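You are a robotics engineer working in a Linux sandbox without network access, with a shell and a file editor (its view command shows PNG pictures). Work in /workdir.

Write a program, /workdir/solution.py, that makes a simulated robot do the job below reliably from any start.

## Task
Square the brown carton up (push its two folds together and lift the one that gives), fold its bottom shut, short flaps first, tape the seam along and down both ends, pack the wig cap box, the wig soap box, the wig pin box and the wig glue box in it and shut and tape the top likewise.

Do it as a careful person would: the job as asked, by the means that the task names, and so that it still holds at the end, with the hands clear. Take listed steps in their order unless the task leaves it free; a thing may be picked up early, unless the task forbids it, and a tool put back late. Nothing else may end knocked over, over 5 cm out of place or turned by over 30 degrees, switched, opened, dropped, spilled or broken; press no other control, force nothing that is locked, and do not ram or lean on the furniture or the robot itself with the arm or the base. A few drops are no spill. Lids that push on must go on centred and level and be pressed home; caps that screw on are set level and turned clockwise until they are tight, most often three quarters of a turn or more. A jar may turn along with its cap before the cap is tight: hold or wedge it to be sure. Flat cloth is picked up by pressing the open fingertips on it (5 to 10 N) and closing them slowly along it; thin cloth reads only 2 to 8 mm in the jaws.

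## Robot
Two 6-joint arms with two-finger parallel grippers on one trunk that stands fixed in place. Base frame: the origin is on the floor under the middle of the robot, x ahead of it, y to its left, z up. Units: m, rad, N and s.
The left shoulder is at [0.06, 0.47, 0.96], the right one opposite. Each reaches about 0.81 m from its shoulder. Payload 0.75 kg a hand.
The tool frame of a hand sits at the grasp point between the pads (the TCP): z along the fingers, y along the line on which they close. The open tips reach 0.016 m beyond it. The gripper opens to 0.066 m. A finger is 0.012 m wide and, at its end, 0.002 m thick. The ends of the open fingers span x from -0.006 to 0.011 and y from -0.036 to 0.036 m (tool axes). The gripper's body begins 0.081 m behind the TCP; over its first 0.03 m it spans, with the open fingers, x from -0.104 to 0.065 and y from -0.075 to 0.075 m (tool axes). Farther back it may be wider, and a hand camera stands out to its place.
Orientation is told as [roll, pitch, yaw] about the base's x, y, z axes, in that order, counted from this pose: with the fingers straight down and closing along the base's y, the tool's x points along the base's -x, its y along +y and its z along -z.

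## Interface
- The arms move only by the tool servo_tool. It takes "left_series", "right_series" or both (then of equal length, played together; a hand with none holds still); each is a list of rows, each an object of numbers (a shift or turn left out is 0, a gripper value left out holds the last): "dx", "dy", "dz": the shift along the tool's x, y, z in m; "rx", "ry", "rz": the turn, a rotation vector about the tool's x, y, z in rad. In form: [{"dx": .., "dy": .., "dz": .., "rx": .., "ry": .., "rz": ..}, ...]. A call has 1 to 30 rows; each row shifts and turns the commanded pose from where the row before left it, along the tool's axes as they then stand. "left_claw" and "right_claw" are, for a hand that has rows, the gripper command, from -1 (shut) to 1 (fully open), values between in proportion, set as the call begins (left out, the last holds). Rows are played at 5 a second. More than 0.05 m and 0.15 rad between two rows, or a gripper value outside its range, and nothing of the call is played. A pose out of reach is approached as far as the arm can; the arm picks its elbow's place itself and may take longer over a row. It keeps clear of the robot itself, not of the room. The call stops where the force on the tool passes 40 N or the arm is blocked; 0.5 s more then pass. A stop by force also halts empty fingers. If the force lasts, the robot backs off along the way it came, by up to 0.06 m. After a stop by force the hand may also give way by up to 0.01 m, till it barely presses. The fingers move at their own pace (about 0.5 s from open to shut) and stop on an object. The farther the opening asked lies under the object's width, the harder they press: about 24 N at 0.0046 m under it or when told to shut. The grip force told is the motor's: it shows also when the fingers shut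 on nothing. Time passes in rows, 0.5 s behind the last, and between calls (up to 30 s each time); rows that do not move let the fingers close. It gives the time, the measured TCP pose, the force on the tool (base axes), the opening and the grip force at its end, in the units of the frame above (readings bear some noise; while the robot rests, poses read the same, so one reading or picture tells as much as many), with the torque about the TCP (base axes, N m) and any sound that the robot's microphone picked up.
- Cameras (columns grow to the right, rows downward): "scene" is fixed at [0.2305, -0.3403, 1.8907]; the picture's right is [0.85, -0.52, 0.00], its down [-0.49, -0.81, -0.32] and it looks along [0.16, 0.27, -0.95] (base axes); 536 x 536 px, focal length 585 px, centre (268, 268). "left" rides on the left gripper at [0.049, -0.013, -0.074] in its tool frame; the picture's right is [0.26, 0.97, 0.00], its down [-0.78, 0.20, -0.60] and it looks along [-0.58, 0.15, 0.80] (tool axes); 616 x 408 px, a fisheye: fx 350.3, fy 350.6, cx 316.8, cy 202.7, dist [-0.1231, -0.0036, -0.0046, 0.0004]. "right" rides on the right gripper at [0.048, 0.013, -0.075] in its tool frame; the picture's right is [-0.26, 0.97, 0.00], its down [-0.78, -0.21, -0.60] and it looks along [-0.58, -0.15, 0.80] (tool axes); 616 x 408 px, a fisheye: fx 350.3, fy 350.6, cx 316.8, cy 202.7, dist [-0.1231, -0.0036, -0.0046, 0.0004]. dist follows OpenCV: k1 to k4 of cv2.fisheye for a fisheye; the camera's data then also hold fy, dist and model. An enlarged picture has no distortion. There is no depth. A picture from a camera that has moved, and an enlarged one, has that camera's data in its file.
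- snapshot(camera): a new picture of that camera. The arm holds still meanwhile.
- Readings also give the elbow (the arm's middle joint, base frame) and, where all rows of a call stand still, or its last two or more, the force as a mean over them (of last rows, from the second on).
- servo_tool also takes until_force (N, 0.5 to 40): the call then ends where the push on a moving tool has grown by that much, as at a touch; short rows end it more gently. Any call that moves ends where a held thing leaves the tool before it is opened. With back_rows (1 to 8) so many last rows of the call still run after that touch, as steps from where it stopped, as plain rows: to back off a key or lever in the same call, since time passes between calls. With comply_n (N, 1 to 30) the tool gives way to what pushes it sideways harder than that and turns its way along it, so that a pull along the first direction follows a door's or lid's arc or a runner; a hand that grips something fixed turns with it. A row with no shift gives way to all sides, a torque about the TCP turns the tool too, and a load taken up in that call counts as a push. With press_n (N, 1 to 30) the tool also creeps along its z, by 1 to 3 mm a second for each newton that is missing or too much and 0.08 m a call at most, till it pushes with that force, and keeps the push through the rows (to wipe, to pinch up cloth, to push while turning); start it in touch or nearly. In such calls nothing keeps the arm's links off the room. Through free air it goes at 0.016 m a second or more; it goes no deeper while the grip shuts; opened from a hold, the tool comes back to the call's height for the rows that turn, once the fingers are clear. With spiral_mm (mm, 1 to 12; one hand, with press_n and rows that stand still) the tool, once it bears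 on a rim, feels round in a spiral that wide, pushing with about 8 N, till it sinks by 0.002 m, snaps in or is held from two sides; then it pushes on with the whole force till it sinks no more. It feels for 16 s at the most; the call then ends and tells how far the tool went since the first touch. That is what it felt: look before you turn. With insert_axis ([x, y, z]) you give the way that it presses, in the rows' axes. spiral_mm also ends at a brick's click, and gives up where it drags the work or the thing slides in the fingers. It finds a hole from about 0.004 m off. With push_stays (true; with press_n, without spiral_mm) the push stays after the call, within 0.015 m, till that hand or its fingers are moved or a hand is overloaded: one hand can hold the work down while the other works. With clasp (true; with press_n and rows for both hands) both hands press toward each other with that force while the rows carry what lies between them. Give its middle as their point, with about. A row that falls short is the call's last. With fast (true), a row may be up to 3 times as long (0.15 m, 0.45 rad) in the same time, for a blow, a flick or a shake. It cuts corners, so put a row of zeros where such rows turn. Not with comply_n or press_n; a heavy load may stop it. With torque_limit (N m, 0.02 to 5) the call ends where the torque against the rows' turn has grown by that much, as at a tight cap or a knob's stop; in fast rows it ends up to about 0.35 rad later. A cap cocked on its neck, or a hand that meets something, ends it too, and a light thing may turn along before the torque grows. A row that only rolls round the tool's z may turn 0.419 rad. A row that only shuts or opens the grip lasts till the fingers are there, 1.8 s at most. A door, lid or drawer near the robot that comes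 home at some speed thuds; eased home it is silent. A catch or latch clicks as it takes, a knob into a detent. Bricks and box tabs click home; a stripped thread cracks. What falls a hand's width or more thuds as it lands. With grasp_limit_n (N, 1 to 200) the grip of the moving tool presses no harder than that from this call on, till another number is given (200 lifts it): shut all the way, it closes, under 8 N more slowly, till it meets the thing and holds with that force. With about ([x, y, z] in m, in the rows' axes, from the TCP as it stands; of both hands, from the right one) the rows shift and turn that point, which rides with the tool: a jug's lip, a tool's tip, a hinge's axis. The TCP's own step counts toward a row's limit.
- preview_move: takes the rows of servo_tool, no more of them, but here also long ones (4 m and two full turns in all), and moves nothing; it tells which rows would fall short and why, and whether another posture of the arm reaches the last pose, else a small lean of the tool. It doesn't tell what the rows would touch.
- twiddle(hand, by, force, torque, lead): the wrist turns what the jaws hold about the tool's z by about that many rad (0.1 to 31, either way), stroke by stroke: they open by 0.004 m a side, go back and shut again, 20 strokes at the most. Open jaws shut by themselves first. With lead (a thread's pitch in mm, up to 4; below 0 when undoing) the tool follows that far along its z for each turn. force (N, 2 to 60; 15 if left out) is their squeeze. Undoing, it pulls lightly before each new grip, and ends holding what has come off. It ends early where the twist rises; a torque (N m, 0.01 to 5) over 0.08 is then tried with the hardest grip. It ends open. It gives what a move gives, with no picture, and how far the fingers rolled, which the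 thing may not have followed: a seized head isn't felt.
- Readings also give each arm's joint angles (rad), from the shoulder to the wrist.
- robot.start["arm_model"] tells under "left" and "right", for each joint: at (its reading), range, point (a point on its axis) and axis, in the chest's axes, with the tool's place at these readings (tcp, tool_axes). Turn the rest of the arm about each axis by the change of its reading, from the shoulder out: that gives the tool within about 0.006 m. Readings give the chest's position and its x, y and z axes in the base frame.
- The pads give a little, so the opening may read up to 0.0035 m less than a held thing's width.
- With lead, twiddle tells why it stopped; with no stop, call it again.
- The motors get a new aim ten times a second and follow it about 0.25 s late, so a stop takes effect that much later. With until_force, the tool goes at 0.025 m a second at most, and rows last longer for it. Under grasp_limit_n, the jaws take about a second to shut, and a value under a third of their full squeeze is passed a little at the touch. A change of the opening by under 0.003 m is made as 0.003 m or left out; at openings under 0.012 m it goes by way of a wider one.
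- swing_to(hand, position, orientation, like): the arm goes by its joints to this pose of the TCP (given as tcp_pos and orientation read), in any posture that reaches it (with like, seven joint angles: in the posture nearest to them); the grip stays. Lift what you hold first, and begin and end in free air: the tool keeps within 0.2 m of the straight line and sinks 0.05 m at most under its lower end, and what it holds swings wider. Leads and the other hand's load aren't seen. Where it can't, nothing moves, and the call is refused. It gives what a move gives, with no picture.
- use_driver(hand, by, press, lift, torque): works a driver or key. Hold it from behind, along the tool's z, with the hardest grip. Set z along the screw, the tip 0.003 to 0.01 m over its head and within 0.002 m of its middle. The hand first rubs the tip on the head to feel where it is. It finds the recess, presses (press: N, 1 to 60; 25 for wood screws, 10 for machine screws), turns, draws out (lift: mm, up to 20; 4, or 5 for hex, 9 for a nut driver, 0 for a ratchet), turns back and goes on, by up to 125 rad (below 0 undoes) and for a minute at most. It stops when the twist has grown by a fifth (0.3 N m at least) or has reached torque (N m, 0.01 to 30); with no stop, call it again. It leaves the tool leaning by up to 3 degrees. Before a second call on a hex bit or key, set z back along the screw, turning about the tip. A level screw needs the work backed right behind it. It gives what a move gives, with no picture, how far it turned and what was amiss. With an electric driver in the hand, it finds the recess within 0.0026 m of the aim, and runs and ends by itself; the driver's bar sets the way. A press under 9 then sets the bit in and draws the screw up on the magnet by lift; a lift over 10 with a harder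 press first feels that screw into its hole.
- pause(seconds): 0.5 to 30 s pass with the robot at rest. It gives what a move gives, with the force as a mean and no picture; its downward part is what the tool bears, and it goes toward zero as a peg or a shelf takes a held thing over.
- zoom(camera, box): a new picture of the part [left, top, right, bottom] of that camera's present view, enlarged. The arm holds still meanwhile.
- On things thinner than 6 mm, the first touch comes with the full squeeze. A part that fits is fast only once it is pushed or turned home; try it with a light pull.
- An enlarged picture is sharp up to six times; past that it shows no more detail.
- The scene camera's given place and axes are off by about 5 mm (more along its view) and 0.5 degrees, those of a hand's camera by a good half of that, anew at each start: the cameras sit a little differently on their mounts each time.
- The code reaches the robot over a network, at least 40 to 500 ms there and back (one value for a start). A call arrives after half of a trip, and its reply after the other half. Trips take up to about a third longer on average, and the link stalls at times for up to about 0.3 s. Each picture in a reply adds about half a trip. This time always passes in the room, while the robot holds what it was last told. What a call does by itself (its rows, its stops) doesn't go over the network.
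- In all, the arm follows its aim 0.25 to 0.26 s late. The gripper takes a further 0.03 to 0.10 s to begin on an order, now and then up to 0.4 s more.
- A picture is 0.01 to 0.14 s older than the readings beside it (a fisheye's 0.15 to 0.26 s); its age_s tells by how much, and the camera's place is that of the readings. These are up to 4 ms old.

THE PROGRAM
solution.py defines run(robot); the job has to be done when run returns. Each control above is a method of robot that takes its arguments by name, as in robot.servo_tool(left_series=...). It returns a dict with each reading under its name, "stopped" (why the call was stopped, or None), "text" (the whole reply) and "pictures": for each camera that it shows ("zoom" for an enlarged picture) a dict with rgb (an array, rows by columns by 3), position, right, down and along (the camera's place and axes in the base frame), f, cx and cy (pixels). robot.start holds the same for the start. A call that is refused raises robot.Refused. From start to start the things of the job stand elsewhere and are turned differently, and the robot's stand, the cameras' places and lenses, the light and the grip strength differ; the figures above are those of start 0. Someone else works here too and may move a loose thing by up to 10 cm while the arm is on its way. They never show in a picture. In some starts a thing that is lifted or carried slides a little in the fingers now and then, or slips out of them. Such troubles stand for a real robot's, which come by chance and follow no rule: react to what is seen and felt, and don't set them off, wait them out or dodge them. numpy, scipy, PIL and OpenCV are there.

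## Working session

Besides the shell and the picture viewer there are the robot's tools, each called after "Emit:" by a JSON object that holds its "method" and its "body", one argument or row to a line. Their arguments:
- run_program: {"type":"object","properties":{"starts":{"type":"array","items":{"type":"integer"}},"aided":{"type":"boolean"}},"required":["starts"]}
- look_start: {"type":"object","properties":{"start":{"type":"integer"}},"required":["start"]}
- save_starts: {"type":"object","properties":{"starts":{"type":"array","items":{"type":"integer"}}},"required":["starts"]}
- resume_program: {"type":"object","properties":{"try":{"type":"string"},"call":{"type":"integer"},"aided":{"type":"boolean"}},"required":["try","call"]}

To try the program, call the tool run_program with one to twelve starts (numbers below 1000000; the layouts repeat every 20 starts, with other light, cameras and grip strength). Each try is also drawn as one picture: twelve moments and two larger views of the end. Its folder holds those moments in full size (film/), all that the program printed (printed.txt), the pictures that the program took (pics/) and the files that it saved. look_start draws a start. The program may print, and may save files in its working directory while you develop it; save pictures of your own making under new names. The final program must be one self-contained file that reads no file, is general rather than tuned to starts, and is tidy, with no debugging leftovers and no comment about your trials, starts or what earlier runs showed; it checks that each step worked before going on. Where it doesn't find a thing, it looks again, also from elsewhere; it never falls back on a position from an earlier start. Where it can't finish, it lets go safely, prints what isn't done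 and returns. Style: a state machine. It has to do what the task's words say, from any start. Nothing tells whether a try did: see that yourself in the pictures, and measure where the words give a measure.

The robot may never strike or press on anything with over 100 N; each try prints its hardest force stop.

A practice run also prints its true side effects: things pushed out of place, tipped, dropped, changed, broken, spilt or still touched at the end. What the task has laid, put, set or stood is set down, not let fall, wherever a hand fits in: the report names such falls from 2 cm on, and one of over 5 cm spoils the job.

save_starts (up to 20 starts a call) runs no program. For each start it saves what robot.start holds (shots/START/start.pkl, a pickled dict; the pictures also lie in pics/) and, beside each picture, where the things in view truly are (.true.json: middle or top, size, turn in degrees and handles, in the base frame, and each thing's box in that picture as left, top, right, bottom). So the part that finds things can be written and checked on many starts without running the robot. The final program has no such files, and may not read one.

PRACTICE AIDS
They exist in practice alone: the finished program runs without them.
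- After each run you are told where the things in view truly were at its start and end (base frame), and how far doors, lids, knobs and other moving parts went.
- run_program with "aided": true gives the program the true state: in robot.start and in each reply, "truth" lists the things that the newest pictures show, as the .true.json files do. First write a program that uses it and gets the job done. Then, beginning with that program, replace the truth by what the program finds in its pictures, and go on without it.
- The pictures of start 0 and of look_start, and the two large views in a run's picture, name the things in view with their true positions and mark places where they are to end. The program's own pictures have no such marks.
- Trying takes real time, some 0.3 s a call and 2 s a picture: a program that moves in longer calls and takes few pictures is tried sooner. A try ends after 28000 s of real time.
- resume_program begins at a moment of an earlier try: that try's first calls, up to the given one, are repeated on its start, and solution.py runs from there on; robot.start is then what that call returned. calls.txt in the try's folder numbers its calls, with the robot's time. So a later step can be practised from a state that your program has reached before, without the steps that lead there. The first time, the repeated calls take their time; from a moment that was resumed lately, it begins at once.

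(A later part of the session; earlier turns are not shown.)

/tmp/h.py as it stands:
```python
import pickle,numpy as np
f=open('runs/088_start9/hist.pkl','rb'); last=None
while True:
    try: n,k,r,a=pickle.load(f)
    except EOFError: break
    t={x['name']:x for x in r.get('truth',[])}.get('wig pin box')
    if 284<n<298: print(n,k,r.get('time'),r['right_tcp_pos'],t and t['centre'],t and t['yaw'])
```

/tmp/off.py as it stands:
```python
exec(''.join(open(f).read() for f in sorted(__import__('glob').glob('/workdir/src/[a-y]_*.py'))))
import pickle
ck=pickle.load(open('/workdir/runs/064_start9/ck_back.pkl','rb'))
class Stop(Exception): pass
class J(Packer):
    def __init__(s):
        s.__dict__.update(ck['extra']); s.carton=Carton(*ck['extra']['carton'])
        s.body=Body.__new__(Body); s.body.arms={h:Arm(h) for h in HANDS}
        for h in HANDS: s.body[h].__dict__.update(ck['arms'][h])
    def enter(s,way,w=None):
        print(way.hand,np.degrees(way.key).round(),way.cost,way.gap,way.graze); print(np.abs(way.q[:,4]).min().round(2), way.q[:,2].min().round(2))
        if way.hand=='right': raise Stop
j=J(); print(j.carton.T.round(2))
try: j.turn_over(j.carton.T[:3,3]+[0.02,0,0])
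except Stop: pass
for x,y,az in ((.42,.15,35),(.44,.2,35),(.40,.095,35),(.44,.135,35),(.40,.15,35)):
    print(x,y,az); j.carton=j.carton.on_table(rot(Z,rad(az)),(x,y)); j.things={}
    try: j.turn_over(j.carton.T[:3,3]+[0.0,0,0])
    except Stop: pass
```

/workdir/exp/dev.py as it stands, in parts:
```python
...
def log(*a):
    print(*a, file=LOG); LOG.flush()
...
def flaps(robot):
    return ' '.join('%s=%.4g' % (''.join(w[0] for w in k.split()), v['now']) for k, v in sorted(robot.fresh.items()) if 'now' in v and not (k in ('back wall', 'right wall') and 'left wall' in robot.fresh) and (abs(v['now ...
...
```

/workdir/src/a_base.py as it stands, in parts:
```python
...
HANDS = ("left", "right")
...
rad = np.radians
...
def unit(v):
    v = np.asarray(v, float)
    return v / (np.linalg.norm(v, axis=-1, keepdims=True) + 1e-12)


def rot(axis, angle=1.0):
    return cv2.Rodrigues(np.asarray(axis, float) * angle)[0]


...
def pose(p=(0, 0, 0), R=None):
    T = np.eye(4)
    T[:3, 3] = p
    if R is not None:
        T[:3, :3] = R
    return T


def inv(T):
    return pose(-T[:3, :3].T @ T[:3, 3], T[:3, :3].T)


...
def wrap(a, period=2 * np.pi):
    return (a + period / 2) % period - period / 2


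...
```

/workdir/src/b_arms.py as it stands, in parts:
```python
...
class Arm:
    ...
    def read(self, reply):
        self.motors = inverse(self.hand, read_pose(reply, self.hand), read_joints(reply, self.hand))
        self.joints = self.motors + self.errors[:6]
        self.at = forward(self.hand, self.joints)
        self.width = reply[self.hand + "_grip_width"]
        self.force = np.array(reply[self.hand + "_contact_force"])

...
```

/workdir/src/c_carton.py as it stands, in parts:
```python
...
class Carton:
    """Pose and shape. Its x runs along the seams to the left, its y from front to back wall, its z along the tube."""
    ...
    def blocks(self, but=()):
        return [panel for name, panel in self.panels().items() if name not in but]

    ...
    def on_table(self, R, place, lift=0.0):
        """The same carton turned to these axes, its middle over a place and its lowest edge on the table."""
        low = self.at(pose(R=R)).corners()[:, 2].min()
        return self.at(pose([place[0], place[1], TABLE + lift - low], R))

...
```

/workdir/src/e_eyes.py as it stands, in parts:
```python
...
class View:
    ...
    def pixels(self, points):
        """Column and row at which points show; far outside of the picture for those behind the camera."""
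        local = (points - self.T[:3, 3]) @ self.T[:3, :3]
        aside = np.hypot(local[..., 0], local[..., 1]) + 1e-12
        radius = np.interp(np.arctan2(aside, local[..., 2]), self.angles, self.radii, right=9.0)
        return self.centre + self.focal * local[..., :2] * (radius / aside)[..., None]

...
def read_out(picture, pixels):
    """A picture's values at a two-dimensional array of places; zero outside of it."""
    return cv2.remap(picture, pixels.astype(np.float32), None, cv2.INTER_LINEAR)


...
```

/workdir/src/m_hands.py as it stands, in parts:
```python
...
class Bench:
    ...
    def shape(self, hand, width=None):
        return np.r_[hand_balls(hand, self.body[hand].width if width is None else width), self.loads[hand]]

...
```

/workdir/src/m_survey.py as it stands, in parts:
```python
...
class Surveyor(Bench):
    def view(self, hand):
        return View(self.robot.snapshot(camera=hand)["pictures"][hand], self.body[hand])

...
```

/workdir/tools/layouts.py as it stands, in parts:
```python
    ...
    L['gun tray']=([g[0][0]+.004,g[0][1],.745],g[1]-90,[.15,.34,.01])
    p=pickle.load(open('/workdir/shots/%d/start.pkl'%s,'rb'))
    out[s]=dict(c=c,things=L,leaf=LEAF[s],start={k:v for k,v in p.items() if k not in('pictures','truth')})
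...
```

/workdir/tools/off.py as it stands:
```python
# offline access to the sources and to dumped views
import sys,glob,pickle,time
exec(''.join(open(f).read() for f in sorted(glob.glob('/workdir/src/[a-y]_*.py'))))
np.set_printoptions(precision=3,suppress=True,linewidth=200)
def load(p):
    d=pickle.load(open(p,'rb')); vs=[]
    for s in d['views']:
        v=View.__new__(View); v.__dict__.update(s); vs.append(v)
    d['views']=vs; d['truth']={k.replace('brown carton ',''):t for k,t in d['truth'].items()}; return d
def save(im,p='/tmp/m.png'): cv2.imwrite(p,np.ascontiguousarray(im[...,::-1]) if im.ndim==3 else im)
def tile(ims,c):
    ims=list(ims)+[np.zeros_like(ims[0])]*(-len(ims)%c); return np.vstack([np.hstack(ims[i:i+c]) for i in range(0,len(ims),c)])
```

```bash
cd /workdir; sed -i "s/r\['right_tcp_pos'\]/r.get('right_tcp_pos')/" /tmp/h.py; python3 /tmp/h.py; cat tools/dryall.sh
```

```text
285 snapshot None None [0.445, -0.216, 0.758] -94.0
286 swing_to 458.5 [0.3579, -0.2813, 1.251] [0.445, -0.216, 0.758] -94.0
287 swing_to 460.4 [0.451, -0.2134, 0.8484] [0.445, -0.216, 0.758] -94.0
288 servo_tool 461.3 [0.4463, -0.2141, 0.8379] [0.365, -0.227, 0.758] -92.0
289 servo_tool 462.8 [0.4463, -0.2134, 0.7788] [0.365, -0.227, 0.758] -92.0
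290 servo_tool 463.9 [0.4459, -0.216, 0.775] [0.365, -0.227, 0.758] -92.0
291 servo_tool 465.0 [0.4464, -0.2163, 0.775] [0.365, -0.227, 0.758] -92.0
292 servo_tool 466.1 [0.4465, -0.2157, 0.7754] [0.365, -0.227, 0.758] -92.0
293 servo_tool 471.6 [0.4471, -0.2158, 0.7773] [0.365, -0.227, 0.758] -92.0
294 servo_tool 472.9 [0.4474, -0.2166, 0.8362] [0.365, -0.227, 0.758] -92.0
295 swing_to 474.9 [0.3599, -0.2816, 1.246] [0.365, -0.227, 0.758] -92.0
296 swing_to 477.0 [0.3839, -0.0012, 0.9754] [0.365, -0.227, 0.758] -92.0
297 servo_tool 479.9 [0.3316, 0.0239, 0.8341] [0.365, -0.227, 0.758] -92.0
cd /workdir; (python3 tools/dry.py 0 1 2 3 4 5 6 7 8 9 > /tmp/d1.txt 2>&1 & python3 tools/dry.py 10 11 12 13 14 15 16 17 18 19 > /tmp/d2.txt 2>&1; wait); cat /tmp/d1.txt /tmp/d2.txt | grep -v total | sed 's/ cpu [0-9.]*//; s/  */ /g' | cut -c1-150
```

```bash
cd /workdir
ls keep/views; cat > /tmp/v.py <<'E'
exec(open('/workdir/tools/off.py').read())
ims=[]
for n in sys.argv[1:]:
    d=load(glob.glob('/workdir/keep/views/*%s*'%n)[0])
    for v in d['views']: ims.append(v.rgb)
save(tile(ims,2))
E
python3 /tmp/v.py _square _legs 124_short 140_long
```

```text
084_start9_v_057_flat.pkl
084_start9_v_cal.pkl
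085_start9_v_089_square.pkl
085_start9_v_107_legs.pkl
085_start9_v_124_short.pkl
085_start9_v_140_long.pkl
v_200_back.pkl
v_226_upright.pkl
v_243_shifted.pkl
v_259_spread.pkl
v_321_packed.pkl
v_339_home.pkl
v_356_short2.pkl
v_372_long2.pkl
v_435_end.pkl
```

View /tmp/m.png

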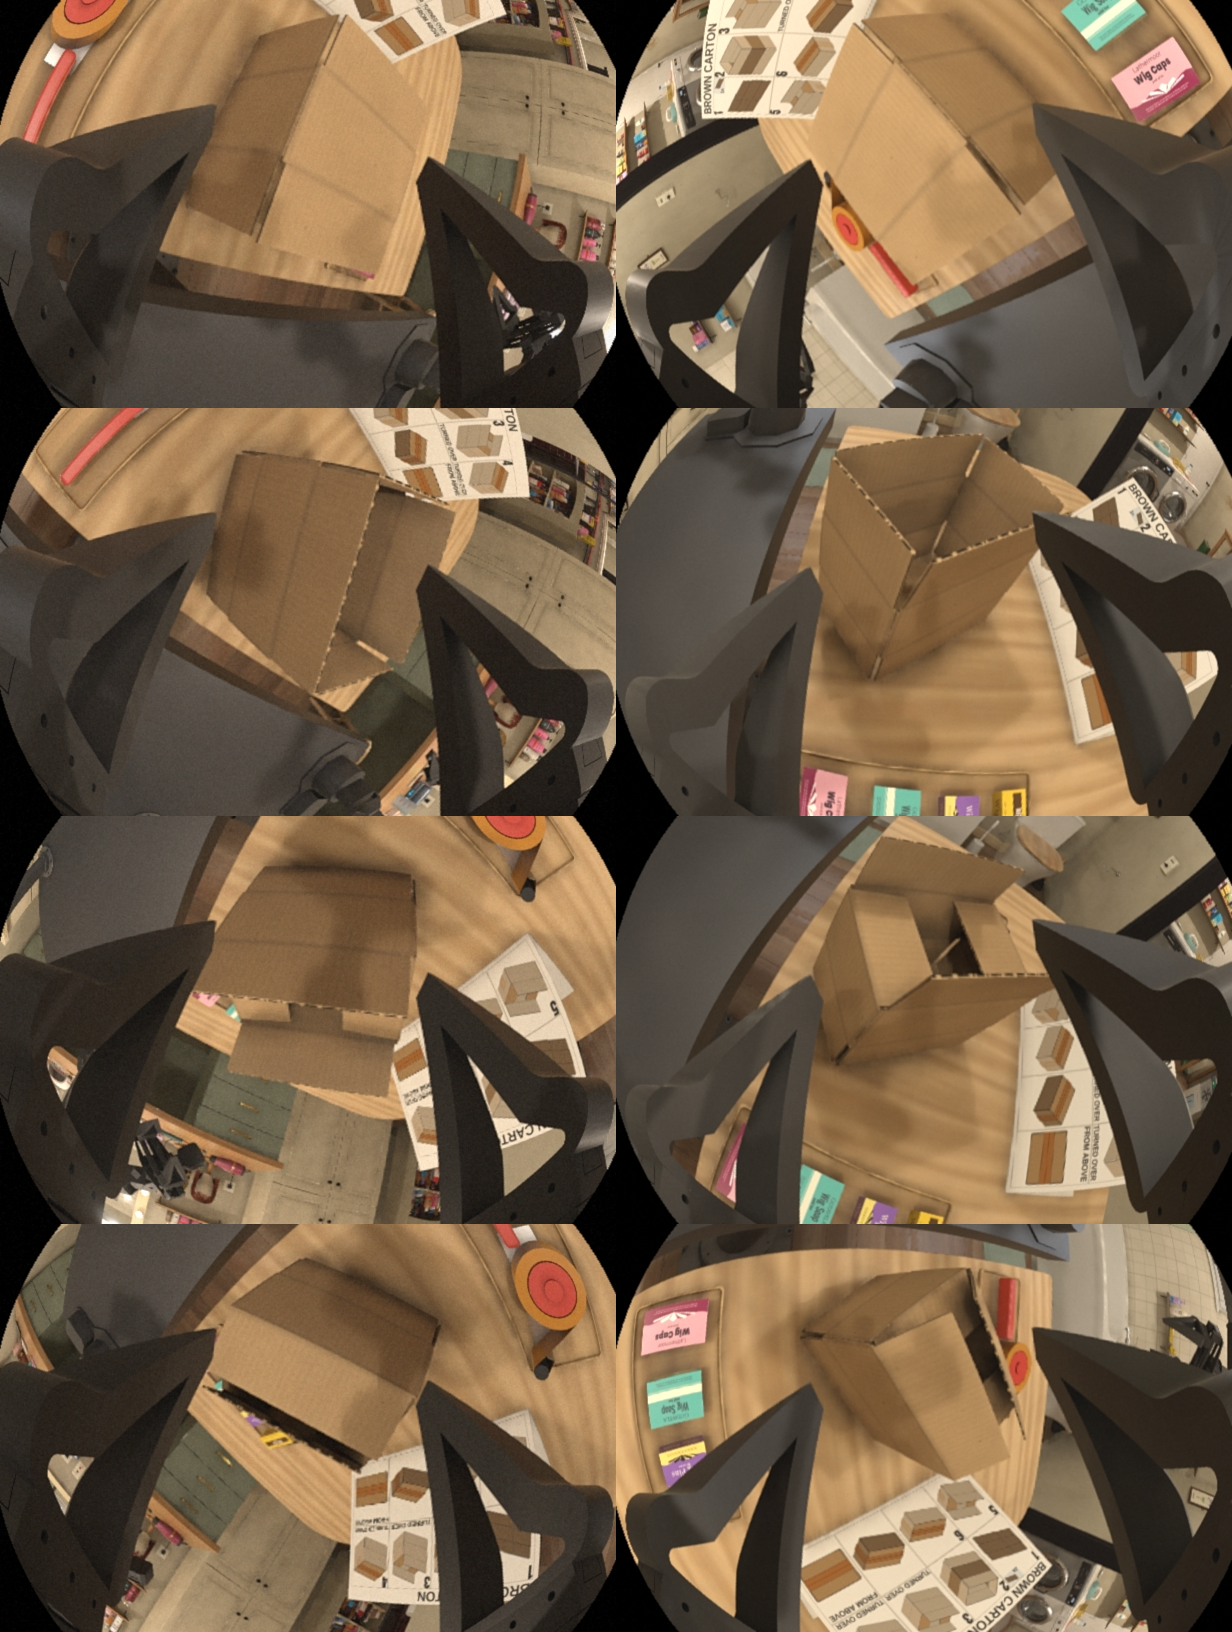

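```bash
cd /workdir; cat > src/f_edges.py <<'E'


# ---------------------------------------------------------------- fitting outlines to the edges in pictures

DIRECTIONS = 12
COARSE, MIDDLING, FINE = 4.5, 2.2, 1.0


def blur(picture, sigma):
    return cv2.GaussianBlur(picture, (0, 0), sigma)


def disc(radius):
    return cv2.getStructuringElement(cv2.MORPH_ELLIPSE, (2 * radius + 1,) * 2)


def greyish(view):
    """The parts of a picture that show the robot itself, or nothing."""
    r, _, b = blur(view.rgb.astype(np.float32) * view.gains, 1.2).transpose(2, 0, 1)
    return (r < 1.25 * b + 8) & (r < 125)


class Edges:
    """How much more clearly than its neighbourhood each pixel of a view lies on an edge, by direction and coarseness."""

    def __init__(self, view):
        self.view = view
        picture = blur(np.log(view.rgb.astype(np.float32) + 15), 0.8)
        across, down = (cv2.Sobel(picture, -1, *order, scale=0.125) for order in ((1, 0), (0, 1)))
        free = cv2.dilate(cv2.morphologyEx(greyish(view).astype(np.uint8), cv2.MORPH_OPEN, disc(4)), disc(4)) == 0
        u, v = np.mgrid[-9:10, -9:10][::-1]
        self.maps = {size: [] for size in (COARSE, MIDDLING, FINE)}
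        for angle in np.arange(DIRECTIONS) * np.pi / DIRECTIONS:
            c, s = float(np.cos(angle)), float(np.sin(angle))
            stroke = np.exp(-((u * c + v * s) / 4.0) ** 2 / 2 - ((v * c - u * s) / 0.5) ** 2 / 2).astype(np.float32)
            slope = cv2.filter2D(down * c - across * s, -1, stroke / stroke.sum())
            sharp = np.sqrt(((slope - 0.8 * blur(slope, 2.5)) ** 2).mean(2))
            clear = sharp ** 2 / (sharp ** 2 + 0.012 ** 2) * free
            for size, maps in self.maps.items():
                maps.append((blur(clear, 0.7 * size) - blur(clear, 3 * size) / np.maximum(blur(free.astype(np.float32), 3 * size), 0.2)) * free)
        self.maps = {size: np.pad(np.array(maps), ((0, 0), (1, 1), (1, 1))) for size, maps in self.maps.items()}

    def support(self, points, steps, size, shifts=np.zeros((1, 3))):
        """The length in pixels of some short pieces of outline, and how much of it lies on edges for each shift."""
        run = self.view.pixels(points + steps / 2) - self.view.pixels(points - steps / 2)
        direction = np.round(np.arctan2(run[:, 1], run[:, 0]) / np.pi * DIRECTIONS).astype(int) % DIRECTIONS
        maps = self.maps[size]
        at = np.clip(self.view.pixels(points + shifts[:, None]) + 1, 0, np.array(maps.shape[:0:-1]) - 1)
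        at[..., 1] += direction * maps.shape[1]
        length = np.minimum(np.linalg.norm(run, axis=1), 15)
        return length.sum(), read_out(maps.reshape(-1, maps.shape[2]), at) @ length


def rims(blocks, step):
    """The outlines of flat blocks in short pieces: their middles, and the vectors along them."""
    points, steps = [], []
    for T, half in blocks:
        for along, aside in ((0, 1), (1, 0)):
            count = int(2 * half[along] / step) + 1
            run = np.outer((2 * np.arange(count) + 1) / count - 1, half[along] * T[:3, along]) + T[:3, 3]
            points += [run + s * half[aside] * T[:3, aside] for s in (-1, 1)]
            steps += [np.tile(2 * half[along] / count * T[:3, along], (2 * count, 1))]
    return np.concatenate(points), np.concatenate(steps)


def in_sight(points, eye, blocks):
    """Which points no flat block hides from an eye."""
    frames, halves = np.array([inv(T) for T, _ in blocks]), np.array([half for _, half in blocks])
    near = np.einsum("mij,nj->nmi", frames[:, :3, :3], points) + frames[:, :3, 3]
    way = np.einsum("mij,nj->nmi", frames[:, :3, :3], unit(eye - points))
    far = -near[..., 2] / (way[..., 2] + 1e-9)
    within = (np.abs(near + far[..., None] * way)[..., :2] < halves[:, :2] + 0.002).all(-1)
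    return ~(within & (far > 0.006)).any(1)


def outline_support(edges, blocks, size, shifts=np.zeros((1, 3))):
    """The length in sight of the blocks' outlines in some views, and how much of it lies on edges for each shift."""
    points, steps = rims(blocks, 0.012)
    total, found = 0.0, np.zeros(len(shifts))
    for picture in edges:
        seen = in_sight(points, picture.view.T[:3, 3], blocks)
        length, support = picture.support(points[seen], steps[seen], size, shifts)
        total, found = total + length, found + support
    return total, found


def climb(score, values, steps, rounds=3):
    """The values near the given ones that score best, found by trying steps that get smaller."""
    values, best = np.array(values, float), score(values)
    for scale in 0.5 ** np.arange(rounds):
        for _ in range(6):
            before = best
            for step in np.diag(steps * scale)[np.flatnonzero(steps)]:
                for trial in (values + step, values - step):
                    gained = score(trial)
                    if gained > best:
                        values, best = trial, gained
                        break
            if best == before:
                break
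    return values, best


def grid(reach, step):
    run = np.arange(-round(reach / step), round(reach / step) + 1) * step
    return np.array([(x, y, 0) for x in run for y in run])


def fit_carton(edges, guess, reach=0.03, turn=rad(15)):
    """The carton that fits some views best, resting on the table as a guess does, and the share of its outline that shows."""
    def made(values):
        x, y, heading, corner = values[:4]
        return Carton(guess.T, corner, np.r_[guess.flaps[:4], values[4:]]).on_table(rot(Z, heading) @ guess.T[:3, :3], (x, y))

    def score(size):
        return lambda values: outline_support(edges, made(values).blocks(), size)[1][0] - 4 * np.abs(values - start)[3:].sum()

    start = np.r_[guess.T[:2, 3], 0, guess.corner, guess.flaps[4:]]
    shifts, tops = grid(reach, 0.005), []
    for heading in np.linspace(-turn, turn, 2 * round(turn / rad(3)) + 1):
        values = start + heading * np.eye(8)[2]
        support = outline_support(edges, made(values).blocks(), COARSE, shifts)[1]
        tops.append((support.max(), values + np.r_[shifts[support.argmax(), :2], np.zeros(6)]))
    values = max(tops, key=lambda top: top[0])[1]
    rigid = np.r_[0.003, 0.003, rad(2), rad(2), np.zeros(4)]
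    values = climb(score(MIDDLING), values, rigid, 1)[0]
    for flap in np.eye(8)[4:] if guess.T[2, 2] > 0.9 else []:
        values = max((values + flap * (angle - values @ flap) for angle in rad(np.arange(-60, 121, 4))), key=score(MIDDLING))
    values = climb(score(FINE), values, rigid * 0.6 + rad(2) * (rigid == 0) * (guess.T[2, 2] > 0.9), 2)[0]
    length, support = outline_support(edges, made(values).blocks(), FINE)
    return made(values), support[0] / length
E
cat >> tools/off.py <<'E'
def draw(v,blocks,col=(0,255,0),im=None):
    im=v.rgb.copy() if im is None else im; p,s=rims(blocks,0.012); ok=in_sight(p,v.T[:3,3],blocks)
    for a in v.pixels(p[ok]): cv2.circle(im,tuple(int(x*8) for x in a),6,col,-1,cv2.LINE_AA,3)
    return im
def kdiff(a,b):
    return '%s az %.1f co %.1f fl %s'%(((a.T[:3,3]-b.T[:3,3])*1000).round(1),np.degrees(wrap(np.arctan2(a.T[1,0],a.T[0,0])-np.arctan2(b.T[1,0],b.T[0,0]))),np.degrees(a.corner-b.corner),np.degrees(a.flaps-b.flaps)[4:].round())
E
cat > /tmp/v.py <<'E'
exec(open('/workdir/tools/off.py').read())
ims=[]
for f in sorted(glob.glob('/workdir/keep/views/*_[0-9][0-9][0-9]_*'),key=lambda f:f.split('v_')[-1]):
    d=load(f); t0=time.process_time()
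    for v in d['views']: v.gains=np.ones(3,np.float32)
    E=[Edges(v) for v in d['views']]; t1=time.process_time()
    tr=Carton(*d['carton']); g=Carton(*d['belief'])
    k,q=fit_carton(E,g)
    l,s=outline_support(E,tr.blocks(),FINE)
    print(f.split('v_')[-1],'%.1f %.1f'%(t1-t0,time.process_time()-t1),'q %.3f true %.3f'%(q,s[0]/l),kdiff(k,tr),'| guess',kdiff(g,tr))
    if any(n in f for n in sys.argv[1:]): ims+=[draw(v,k.blocks()) for v in d['views']]
if ims: save(tile(ims,2))
E
python3 /tmp/v.py flat square 140_long
```

```text
057_flat.pkl 1.4 0.4 q 0.101 true 0.090 [ 5.   0.  -0.1] az 0.0 co 0.0 fl [0. 0. 0. 0.] | guess [ 0.2  0.  -0.2] az 0.0 co 0.0 fl [0. 0. 0. 0.]
089_square.pkl 1.4 0.4 q 0.099 true 0.092 [-0.1 -2.1 -0.3] az -0.1 co -2.0 fl [0. 0. 0. 0.] | guess [ 0.8  3.8 -0.3] az 0.5 co -0.8 fl [0. 0. 0. 0.]
107_legs.pkl 1.3 1.6 q 0.127 true 0.077 [ 1.3 -4.2  0.2] az -0.1 co -0.5 fl [-1. -3. -1.  2.] | guess [ 3.1 -2.4  0.2] az -0.1 co -0.5 fl [ 7.  0. -1.  0.]
124_short.pkl 1.3 1.8 q 0.117 true 0.072 [ 2.3 -3.1  0.4] az 0.0 co -1.9 fl [-1. -3. -4. -1.] | guess [-1.5 -0.1 -0. ] az 0.0 co -0.9 fl [ 0. -2.  0. -4.]
140_long.pkl 1.3 1.7 q 0.104 true 0.093 [4.5 1.3 0.4] az 0.2 co -4.3 fl [-0. -5.  4. -9.] | guess [ 1.5 -3.7 -0.1] az 3.2 co -1.9 fl [1. 0. 1. 0.]
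200_back.pkl 1.3 1.6 q 0.119 true 0.084 [ 3.  -0.   0.2] az -0.0 co -2.0 fl [-114.   -5.  -19.   -7.] | guess [ 0.  -0.   0.1] az -0.0 co 0.0 fl [0. 0. 0. 0.]
226_upright.pkl 1.3 1.4 q 0.122 true 0.075 [-2.4  1.7  0.1] az 0.3 co 1.2 fl [-4. -2.  3.  2.] | guess [-2.6 -5.1  0.1] az 0.3 co 0.0 fl [ 0. -0.  3.  0.]
243_shifted.pkl 1.1 1.4 q 0.109 true 0.057 [ 1.2  2.9 -0. ] az 0.1 co -2.4 fl [-2.  1.  0.  0.] | guess [ 2.1 -0.7 -0. ] az 0.7 co 0.0 fl [0. 0. 0. 0.]
259_spread.pkl 1.1 1.8 q 0.125 true 0.083 [3.3 1.2 0.2] az 0.2 co -0.6 fl [-3.  2. -1. -4.] | guess [ 3.5 -0.6  0.1] az 0.2 co 0.0 fl [ 2.  0. -2.  0.]
321_packed.pkl 1.4 1.7 q 0.111 true 0.081 [2.7 1.8 0.1] az 0.0 co 0.0 fl [ 0.  1. -1. -1.] | guess [-0.  -0.   0.1] az 0.0 co 0.0 fl [0. 0. 0. 0.]
339_home.pkl 1.3 1.8 q 0.107 true 0.088 [ 0.   1.2 -0. ] az -0.3 co 0.0 fl [ 0. -1.  2.  0.] | guess [ 0.   4.1 -0. ] az 7.5 co 0.0 fl [-1.  0. -1.  0.]
356_short2.pkl 1.4 1.6 q 0.116 true 0.100 [0.1 0.9 0.1] az -0.3 co 0.0 fl [-0. -0.  3. -1.] | guess [-1.9 -4.1  0. ] az -0.9 co 0.0 fl [-0.  7.  0. -1.]
372_long2.pkl 1.3 1.6 q 0.145 true 0.136 [-0.3 -0.3  0.2] az -0.1 co -0.5 fl [-1.  1. -0. -0.] | guess [ 9.7 -9.4  0.1] az 2.3 co -1.1 fl [ 1. -3.  1.  0.]
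435_end.pkl 1.4 1.9 q 0.130 true 0.099 [1.8 0.  0.1] az 0.0 co 1.8 fl [-35.  -3.  12.  -4.] | guess [-0.  0. -0.] az 0.0 co 0.0 fl [0. 0. 0. 0.]
```

```bash
cd /workdir; cat > /tmp/v2.py <<'E'
exec(open('/workdir/tools/off.py').read())
ims=[]
for n in sys.argv[1:]:
    d=load(glob.glob('/workdir/keep/views/*%s*'%n)[0]); k=Carton(*d['carton'])
    for v in d['views']:
        im=cv2.resize(v.rgb,None,fx=2.5,fy=2.5,interpolation=cv2.INTER_CUBIC); p,s=rims(k.blocks(),0.012); ok=in_sight(p,v.T[:3,3],k.blocks())
        for a in v.pixels(p[ok]): cv2.circle(im,tuple(int(((x+.5)*2.5-.5)*8) for x in a),9,(0,255,0),-1,cv2.LINE_AA,3)
        ims.append(im[20:800,420:1180])
save(tile(ims,2))
E
python3 /tmp/v2.py _legs 243_
```

```text
(no output)
```

View /tmp/m.png

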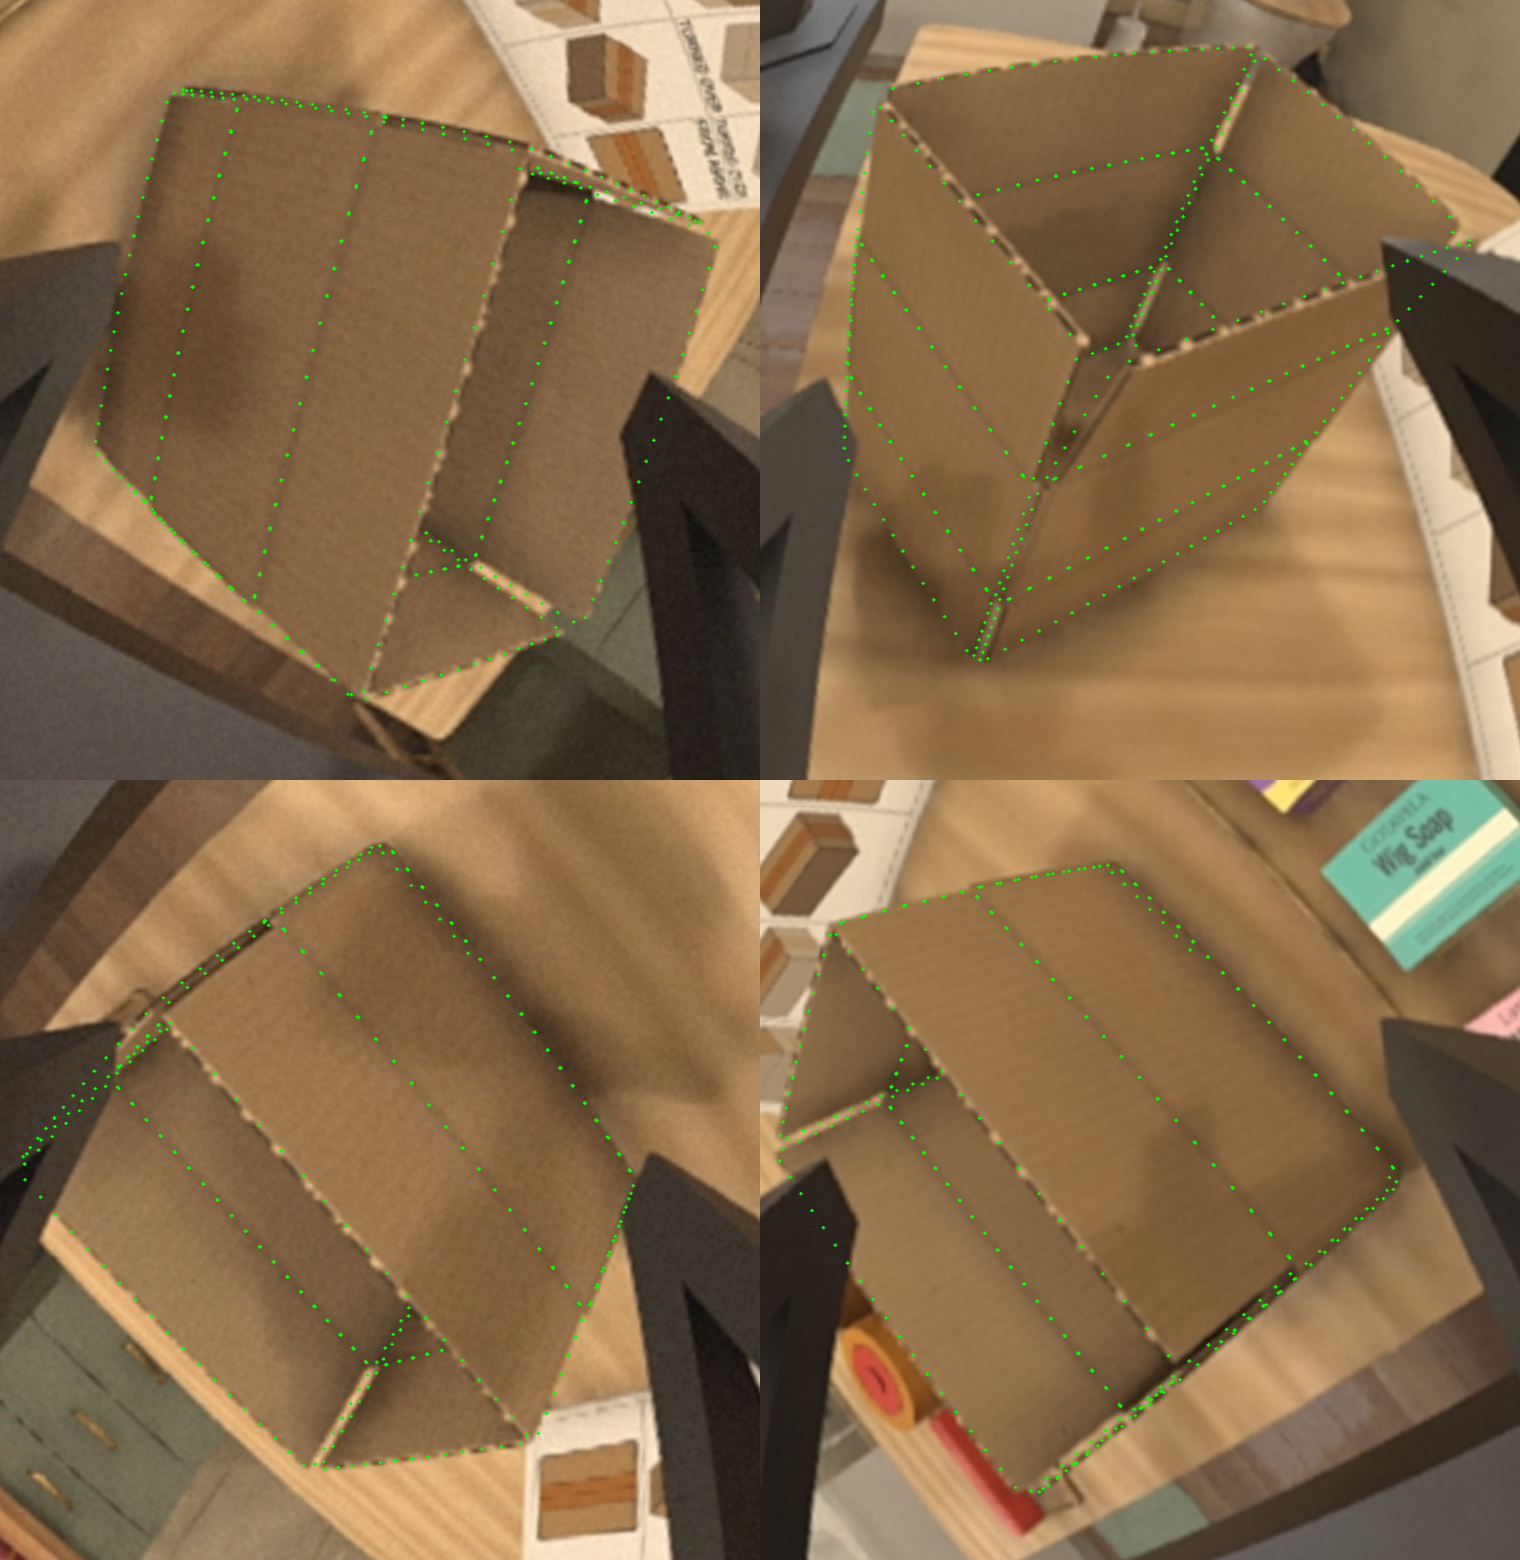

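```bash
cd /workdir; python3 - <<'E'
s=open('src/f_edges.py').read()
a=s.index("def rims("); b=s.index("def in_sight")
s=s[:a]+'''def rims(blocks, eye, step=0.012):
    """The edges of flat blocks that face an eye, in short pieces: their middles, and the vectors along them."""
    points, steps = [], []
    for T, half in blocks:
        local = (eye - T[:3, 3]) @ T[:3, :3]
        face = np.sign(local[2]) * half[2] * T[:3, 2]
        for along, aside in ((0, 1), (1, 0)):
            count = int(2 * half[along] / step) + 1
            run = np.outer((2 * np.arange(count) + 1) / count - 1, half[along] * T[:3, along]) + T[:3, 3]
            side = np.sign(local[aside]) * half[aside] * T[:3, aside]
            lines = [face + side, face - side] + [side - face] * bool(abs(local[aside]) > half[aside])
            points += [run + line for line in lines]
            steps.append(np.tile(2 * half[along] / count * T[:3, along], (len(lines) * count, 1)))
    return np.concatenate(points), np.concatenate(steps)


'''+s[b:]
s=s.replace('''    points, steps = rims(blocks, 0.012)
    total, found = 0.0, np.zeros(len(shifts))
    for picture in edges:
''','''    total, found = 0.0, np.zeros(len(shifts))
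    for picture in edges:
        points, steps = rims(blocks, picture.view.T[:3, 3])
''')
s=s.replace("halves[:, :2] + 0.002).all(-1)\n    return ~(within & (far > 0.006)).any(1)","halves[:, :2] + 0.0012).all(-1)\n    return ~(within & (far > FAR)).any(1)")
s=s.replace("DIRECTIONS = 12","DIRECTIONS = 12\nFAR=0.0005")
open('src/f_edges.py','w').write(s)
s=open('tools/off.py').read()
s=s.replace("p,s=rims(blocks,0.012)","p,s=rims(blocks,v.T[:3,3])")
open('tools/off.py','w').write(s)
E
sed -i 's/rims(k.blocks(),0.012)/rims(k.blocks(),v.T[:3,3])/' /tmp/v2.py; python3 /tmp/v.py | cut -d'|' -f1;  python3 /tmp/v2.py 140_long 200_
```

```text
057_flat.pkl 1.4 0.5 q 0.098 true 0.065 [ 0.2  0.  -1.7] az 0.0 co -1.2 fl [0. 0. 0. 0.] 
089_square.pkl 1.4 0.7 q 0.082 true 0.069 [-0.1  2.7 -0.3] az -0.1 co -0.8 fl [0. 0. 0. 0.] 
107_legs.pkl 1.4 3.2 q 0.118 true 0.100 [1.3 0.6 0.2] az -0.1 co 0.1 fl [-2. -2.  0.  2.] 
124_short.pkl 1.4 2.7 q 0.104 true 0.089 [ 0.5 -1.   0.4] az 0.0 co 1.1 fl [-1.  2. -1.  2.] 
140_long.pkl 1.3 2.6 q 0.108 true 0.104 [ 1.5 -0.8  0.4] az 0.2 co 0.1 fl [ 1. -8. -0.  4.] 
200_back.pkl 1.3 2.5 q 0.122 true 0.104 [ 1.2 -0.   0.2] az 1.2 co 0.0 fl [19. -8. 14. 25.] 
226_upright.pkl 1.3 2.4 q 0.118 true 0.095 [-1.5  1.7  0.1] az 0.3 co 0.8 fl [-2. -2.  1.  2.] 
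243_shifted.pkl 1.3 2.3 q 0.107 true 0.096 [ 0.3 -2.5 -0. ] az 0.7 co 0.0 fl [ 0. -0.  1.  0.] 
259_spread.pkl 1.4 2.5 q 0.127 true 0.122 [ 0.5 -0.6  0.2] az 0.2 co 0.0 fl [-1. -1. -1.  0.] 
321_packed.pkl 1.4 2.5 q 0.113 true 0.108 [ 1.2 -0.9  0.1] az 0.0 co 0.0 fl [-3. -1. -1.  0.] 
339_home.pkl 1.3 2.8 q 0.109 true 0.101 [ 0.  -0.6 -0. ] az -0.1 co 0.2 fl [ 0. -3. -0.  2.] 
356_short2.pkl 1.4 2.5 q 0.119 true 0.110 [ 0.1 -0.3  0.1] az -0.3 co 0.6 fl [-0.  2.  1. -0.] 
372_long2.pkl 1.4 2.6 q 0.125 true 0.101 [-0.3  0.6  0.2] az -0.1 co 0.7 fl [ -3.   0. -92.  10.] 
435_end.pkl 1.3 2.4 q 0.114 true 0.105 [-0.   0.   0.1] az 0.0 co 0.6 fl [  18.  -43.   13. -117.] 
```

View /tmp/m.png

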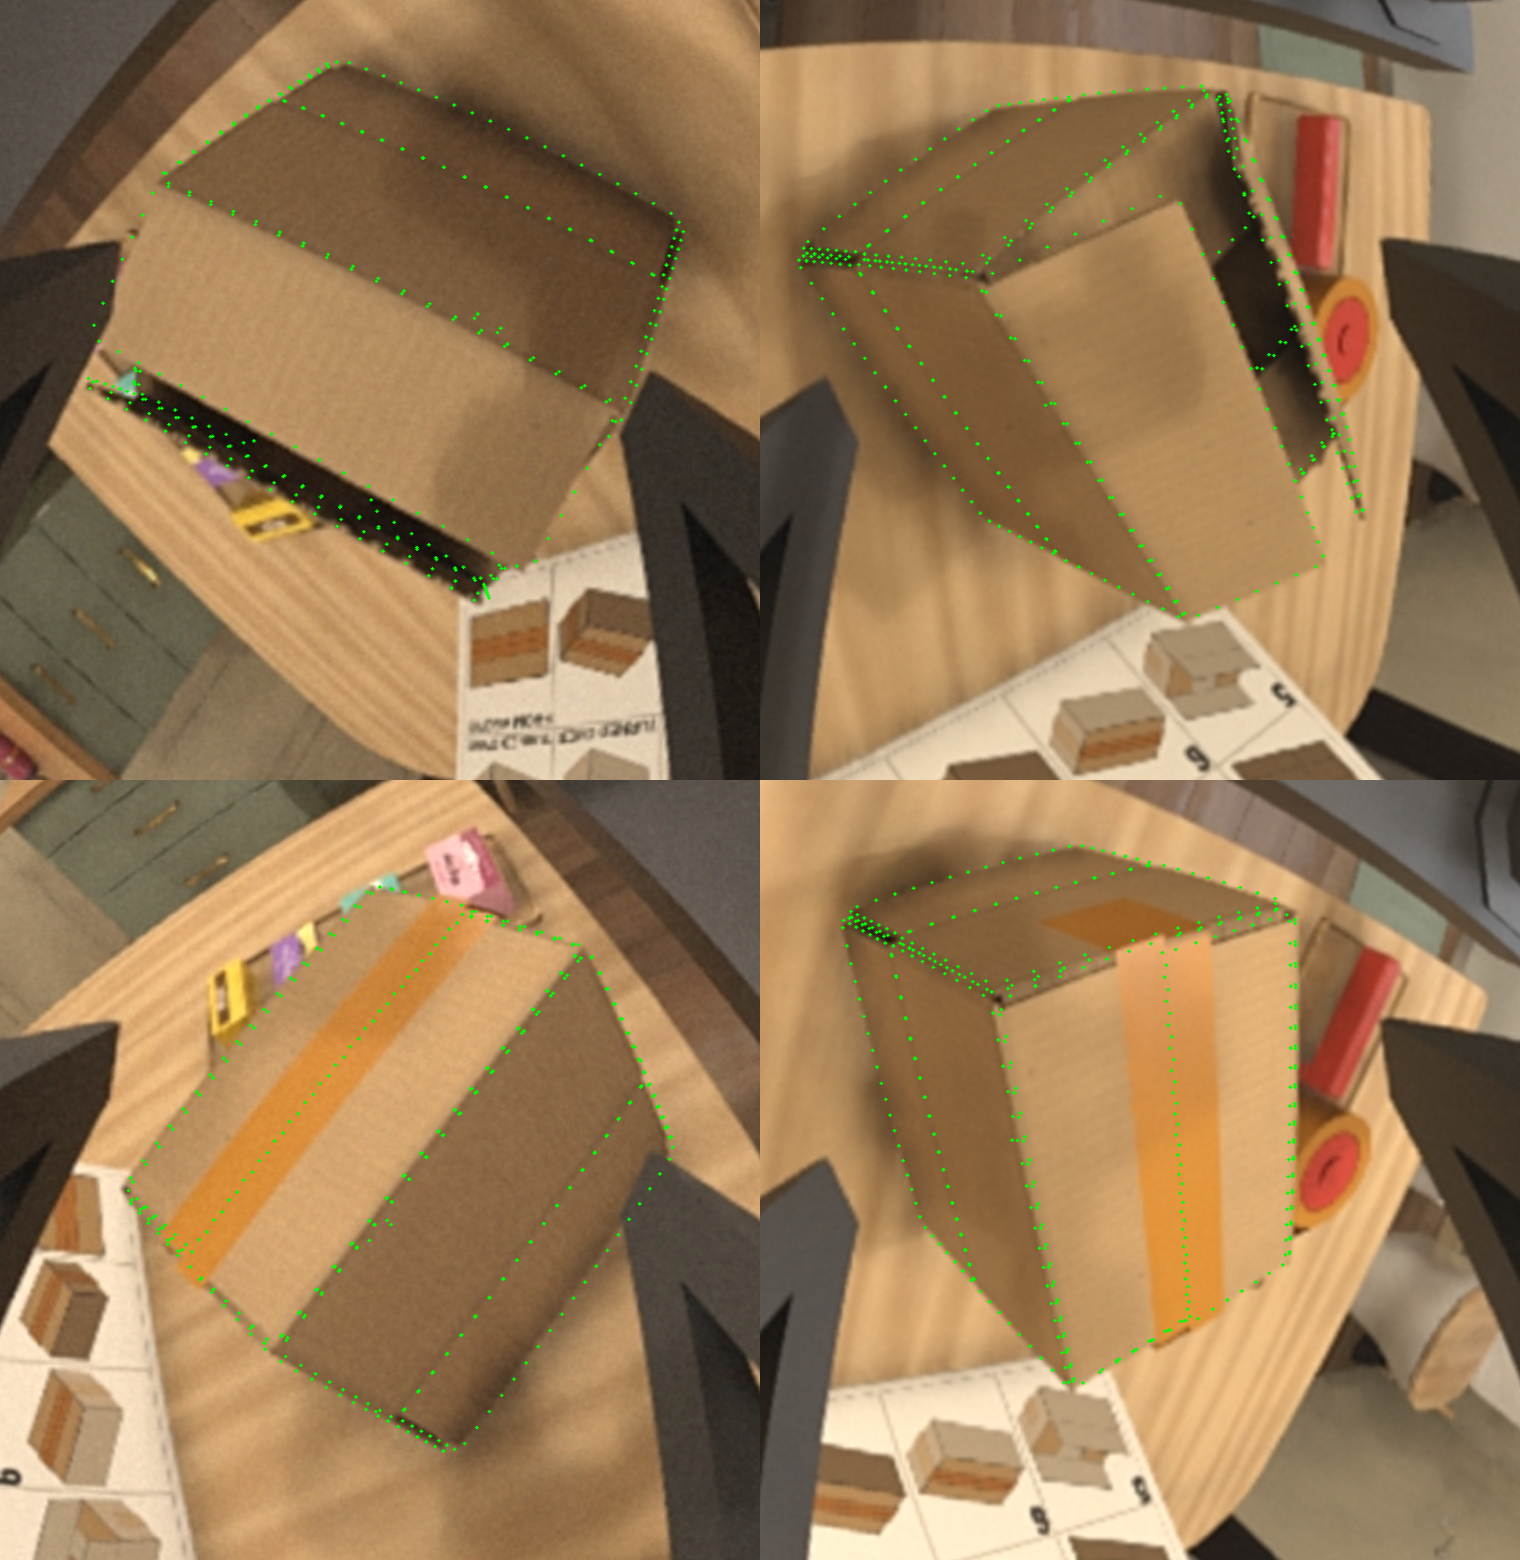

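```bash
cd /workdir; python3 - <<'E'
s=open('src/f_edges.py').read()
a=s.index("    def support("); b=s.index("def rims(")
s=s[:a]+'''    def support(self, points, steps, size, shifts):
        """The length in pixels of some short pieces of outline, and how much of it lies on edges for each shift.

        Pieces that cover each other count once.
        """
        middle, ahead = self.view.pixels(np.array([points, points + steps / 2])).astype(np.float32)
        length, way = 2 * np.linalg.norm(ahead - middle, axis=1), unit(ahead - middle).astype(np.float32)
        normal = way[:, ::-1] * np.float32([-1, 1])
        along, aside = (np.abs(axis @ middle.T - (axis * middle).sum(1, keepdims=True)) for axis in (way, normal))
        shared = np.clip((length + length[:, None]) / 2 - along, 0, np.minimum(length, length[:, None]))
        covered = (shared * np.clip(1.3 - aside / (2.5 * size), 0, 1) * (np.abs(way @ way.T) > 0.96)).sum(1)
        length = length ** 2 / (covered + 1e-6)
        maps = self.maps[size]
        at = np.clip(self.view.pixels(points + shifts[:, None]) + 1, 0, np.array(maps.shape[:0:-1]) - 1)
        at[..., 1] += np.round(np.arctan2(way[:, 1], way[:, 0]) / np.pi * DIRECTIONS) % DIRECTIONS * maps.shape[1]
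        return length.sum(), read_out(maps.reshape(-1, maps.shape[2]), at) @ length


'''+s[b:]
s=s.replace("step=0.012","step=0.016").replace("FAR=0.0005\n","").replace("far > FAR","far > 0.0005")
s=s.replace("        return lambda values: outline_support(edges, made(values).blocks(), size)[1][0] - 4 * np.abs(values - start)[3:].sum()","""        def scored(values):
            length, support = outline_support(edges, made(values).blocks(), size)
            return support[0] - PEN * length - PRI * np.abs(values - start)[3:].sum()
        return scored""")
s=s.replace("DIRECTIONS = 12","DIRECTIONS = 12\nPEN,PRI=0.03,8")
s=s.replace('''    for flap in np.eye(8)[4:] if guess.T[2, 2] > 0.9 else []:
        values = max((values + flap * (angle - values @ flap) for angle in rad(np.arange(-60, 121, 4))), key=score(MIDDLING))
''','''    for flap, most in zip(np.eye(8)[[4, 6, 5, 7]], (90, 90, 114, 114)) if guess.T[2, 2] > 0.9 else []:
        values = max((values + flap * (angle - values @ flap) for angle in rad(np.arange(most, -55, -4))), key=score(MIDDLING))
''')
open('src/f_edges.py','w').write(s)
E
python3 /tmp/v.py | cut -d'|' -f1
```

```text
057_flat.pkl 1.4 0.4 q 0.103 true 0.078 [ 0.2  0.  -1.7] az 0.0 co -1.2 fl [0. 0. 0. 0.] 
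089_square.pkl 1.4 0.5 q 0.098 true 0.084 [ 0.8  0.6 -0.3] az -0.7 co 0.0 fl [0. 0. 0. 0.] 
107_legs.pkl 1.3 2.4 q 0.120 true 0.099 [ 1.3 -0.3  0.2] az -0.1 co 0.1 fl [-4. -2. -1.  2.] 
124_short.pkl 1.3 2.3 q 0.115 true 0.097 [ 0.5 -1.   0.4] az 0.0 co 0.9 fl [-1.  2. -1.  2.] 
140_long.pkl 1.3 2.0 q 0.113 true 0.104 [ 1.5 -0.8  0.4] az 0.2 co 0.1 fl [-0. -7.  2. -1.] 
200_back.pkl 1.3 2.3 q 0.136 true 0.109 [ 1.2 -0.   0.2] az 0.6 co 0.0 fl [ -9.   9. -18.   4.] 
226_upright.pkl 1.3 2.1 q 0.125 true 0.101 [-0.6  1.7  0.1] az 0.3 co 1.4 fl [-2. -2.  0.  2.] 
243_shifted.pkl 1.3 2.1 q 0.106 true 0.097 [ 2.1 -2.5 -0. ] az 0.7 co 1.8 fl [  0.   1.   1. -59.] 
259_spread.pkl 1.3 2.1 q 0.136 true 0.128 [ 0.5 -0.6  0.2] az 0.2 co 0.0 fl [-1. -1.  0.  0.] 
321_packed.pkl 1.3 2.0 q 0.120 true 0.111 [-0.  -0.   0.1] az 0.0 co 0.0 fl [-1. -2.  0.  1.] 
339_home.pkl 1.3 2.4 q 0.119 true 0.104 [ 0.   1.2 -0. ] az -0.7 co 0.2 fl [-1. -2. -1.  2.] 
356_short2.pkl 1.3 2.2 q 0.124 true 0.113 [ 0.1 -0.3  0.1] az -0.3 co 0.6 fl [-0. -4.  1. -0.] 
372_long2.pkl 1.4 2.1 q 0.112 true 0.101 [-0.3 -0.3  0.2] az -0.1 co -0.5 fl [ 0. -1. -2. -0.] 
435_end.pkl 1.3 2.1 q 0.117 true 0.101 [0.9 0.9 0.1] az 0.0 co 0.0 fl [-52. -39. -18.  -8.] 
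```

```bash
cd /workdir
cat > /tmp/c.py <<'E'
exec(open('/workdir/tools/off.py').read())
ims=[]
for s in range(20):
    d=pickle.load(open('/workdir/shots/%d/start.pkl'%s,'rb'))
    H=np.full((300,300,3),255,np.uint8)
    for h in HANDS:
        im=blur(d['pictures'][h]['rgb'].astype(np.float32),0.8)
        L=np.log(im+6); a=L[...,0]-L[...,1]; b=L[...,2]-L[...,1]
        w=(im[...,0]>100)&(b<-0.2)&(a>0.08); m=np.median(im[w],0)
        a=a-np.median(a[w]); b=b-np.median(b[w])
        if h=='left': print(s,m,(im[w][:,0]>250).mean().round(2),end=' | ')
        else: print(m)
        ok=im.max(2)>60
        x=np.clip((a[ok]+1)*150,0,299).astype(int); y=np.clip((1-b[ok])*130,0,299).astype(int)
        H[y,x]=np.clip(im[ok],0,255)
    cv2.line(H,(150,0),(150,299),(0,0,0)); cv2.line(H,(0,130),(299,130),(0,0,0)); cv2.putText(H,str(s),(5,20),0,.7,(0,0,0),2); ims.append(H)
save(tile(ims,5))
E
python3 /tmp/c.py
```

```text
0 [216.828 179.855 127.477] 0.01 | [152.847 121.741  92.766]
1 [197.495 156.357 109.048] 0.0 | [203.955 156.608 114.839]
2 [218.18  173.507 124.335] 0.11 | [197.902 159.614 114.233]
3 [222.224 177.59  125.333] 0.1 | [227.848 187.649 137.84 ]
4 [201.636 151.989 104.244] 0.02 | [232.459 187.617 133.727]
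5 [189.745 156.816 111.204] 0.0 | [200.946 160.428 114.171]
6 [224.38  177.452 122.48 ] 0.21 | [241.97  190.868 135.042]
7 [209.874 166.261 117.917] 0.02 | [219.441 169.154 122.987]
8 [193.633 153.548 108.274] 0.0 | [223.698 174.309 127.478]
9 [207.21  162.05  110.577] 0.03 | [195.621 155.006 105.763]
10 [211.515 172.793 123.672] 0.04 | [200.098 159.763 112.916]
11 [204.498 157.543 103.503] 0.03 | [151.344 117.143  83.26 ]
12 [184.799 146.355 104.803] 0.0 | [187.462 135.016  91.235]
13 [204.992 166.76  119.858] 0.04 | [226.954 186.366 137.65 ]
14 [231.838 190.258 134.019] 0.2 | [244.727 191.103 136.007]
15 [235.067 193.752 134.973] 0.25 | [199.251 167.294 118.754]
16 [192.392 149.579 104.709] 0.0 | [208.597 163.816 117.298]
17 [232.395 181.124 126.452] 0.21 | [237.111 192.479 140.258]
18 [241.099 193.377 132.897] 0.35 | [247.552 194.323 132.664]
19 [187.725 147.626 102.729] 0.0 | [177.923 141.088 100.154]
```

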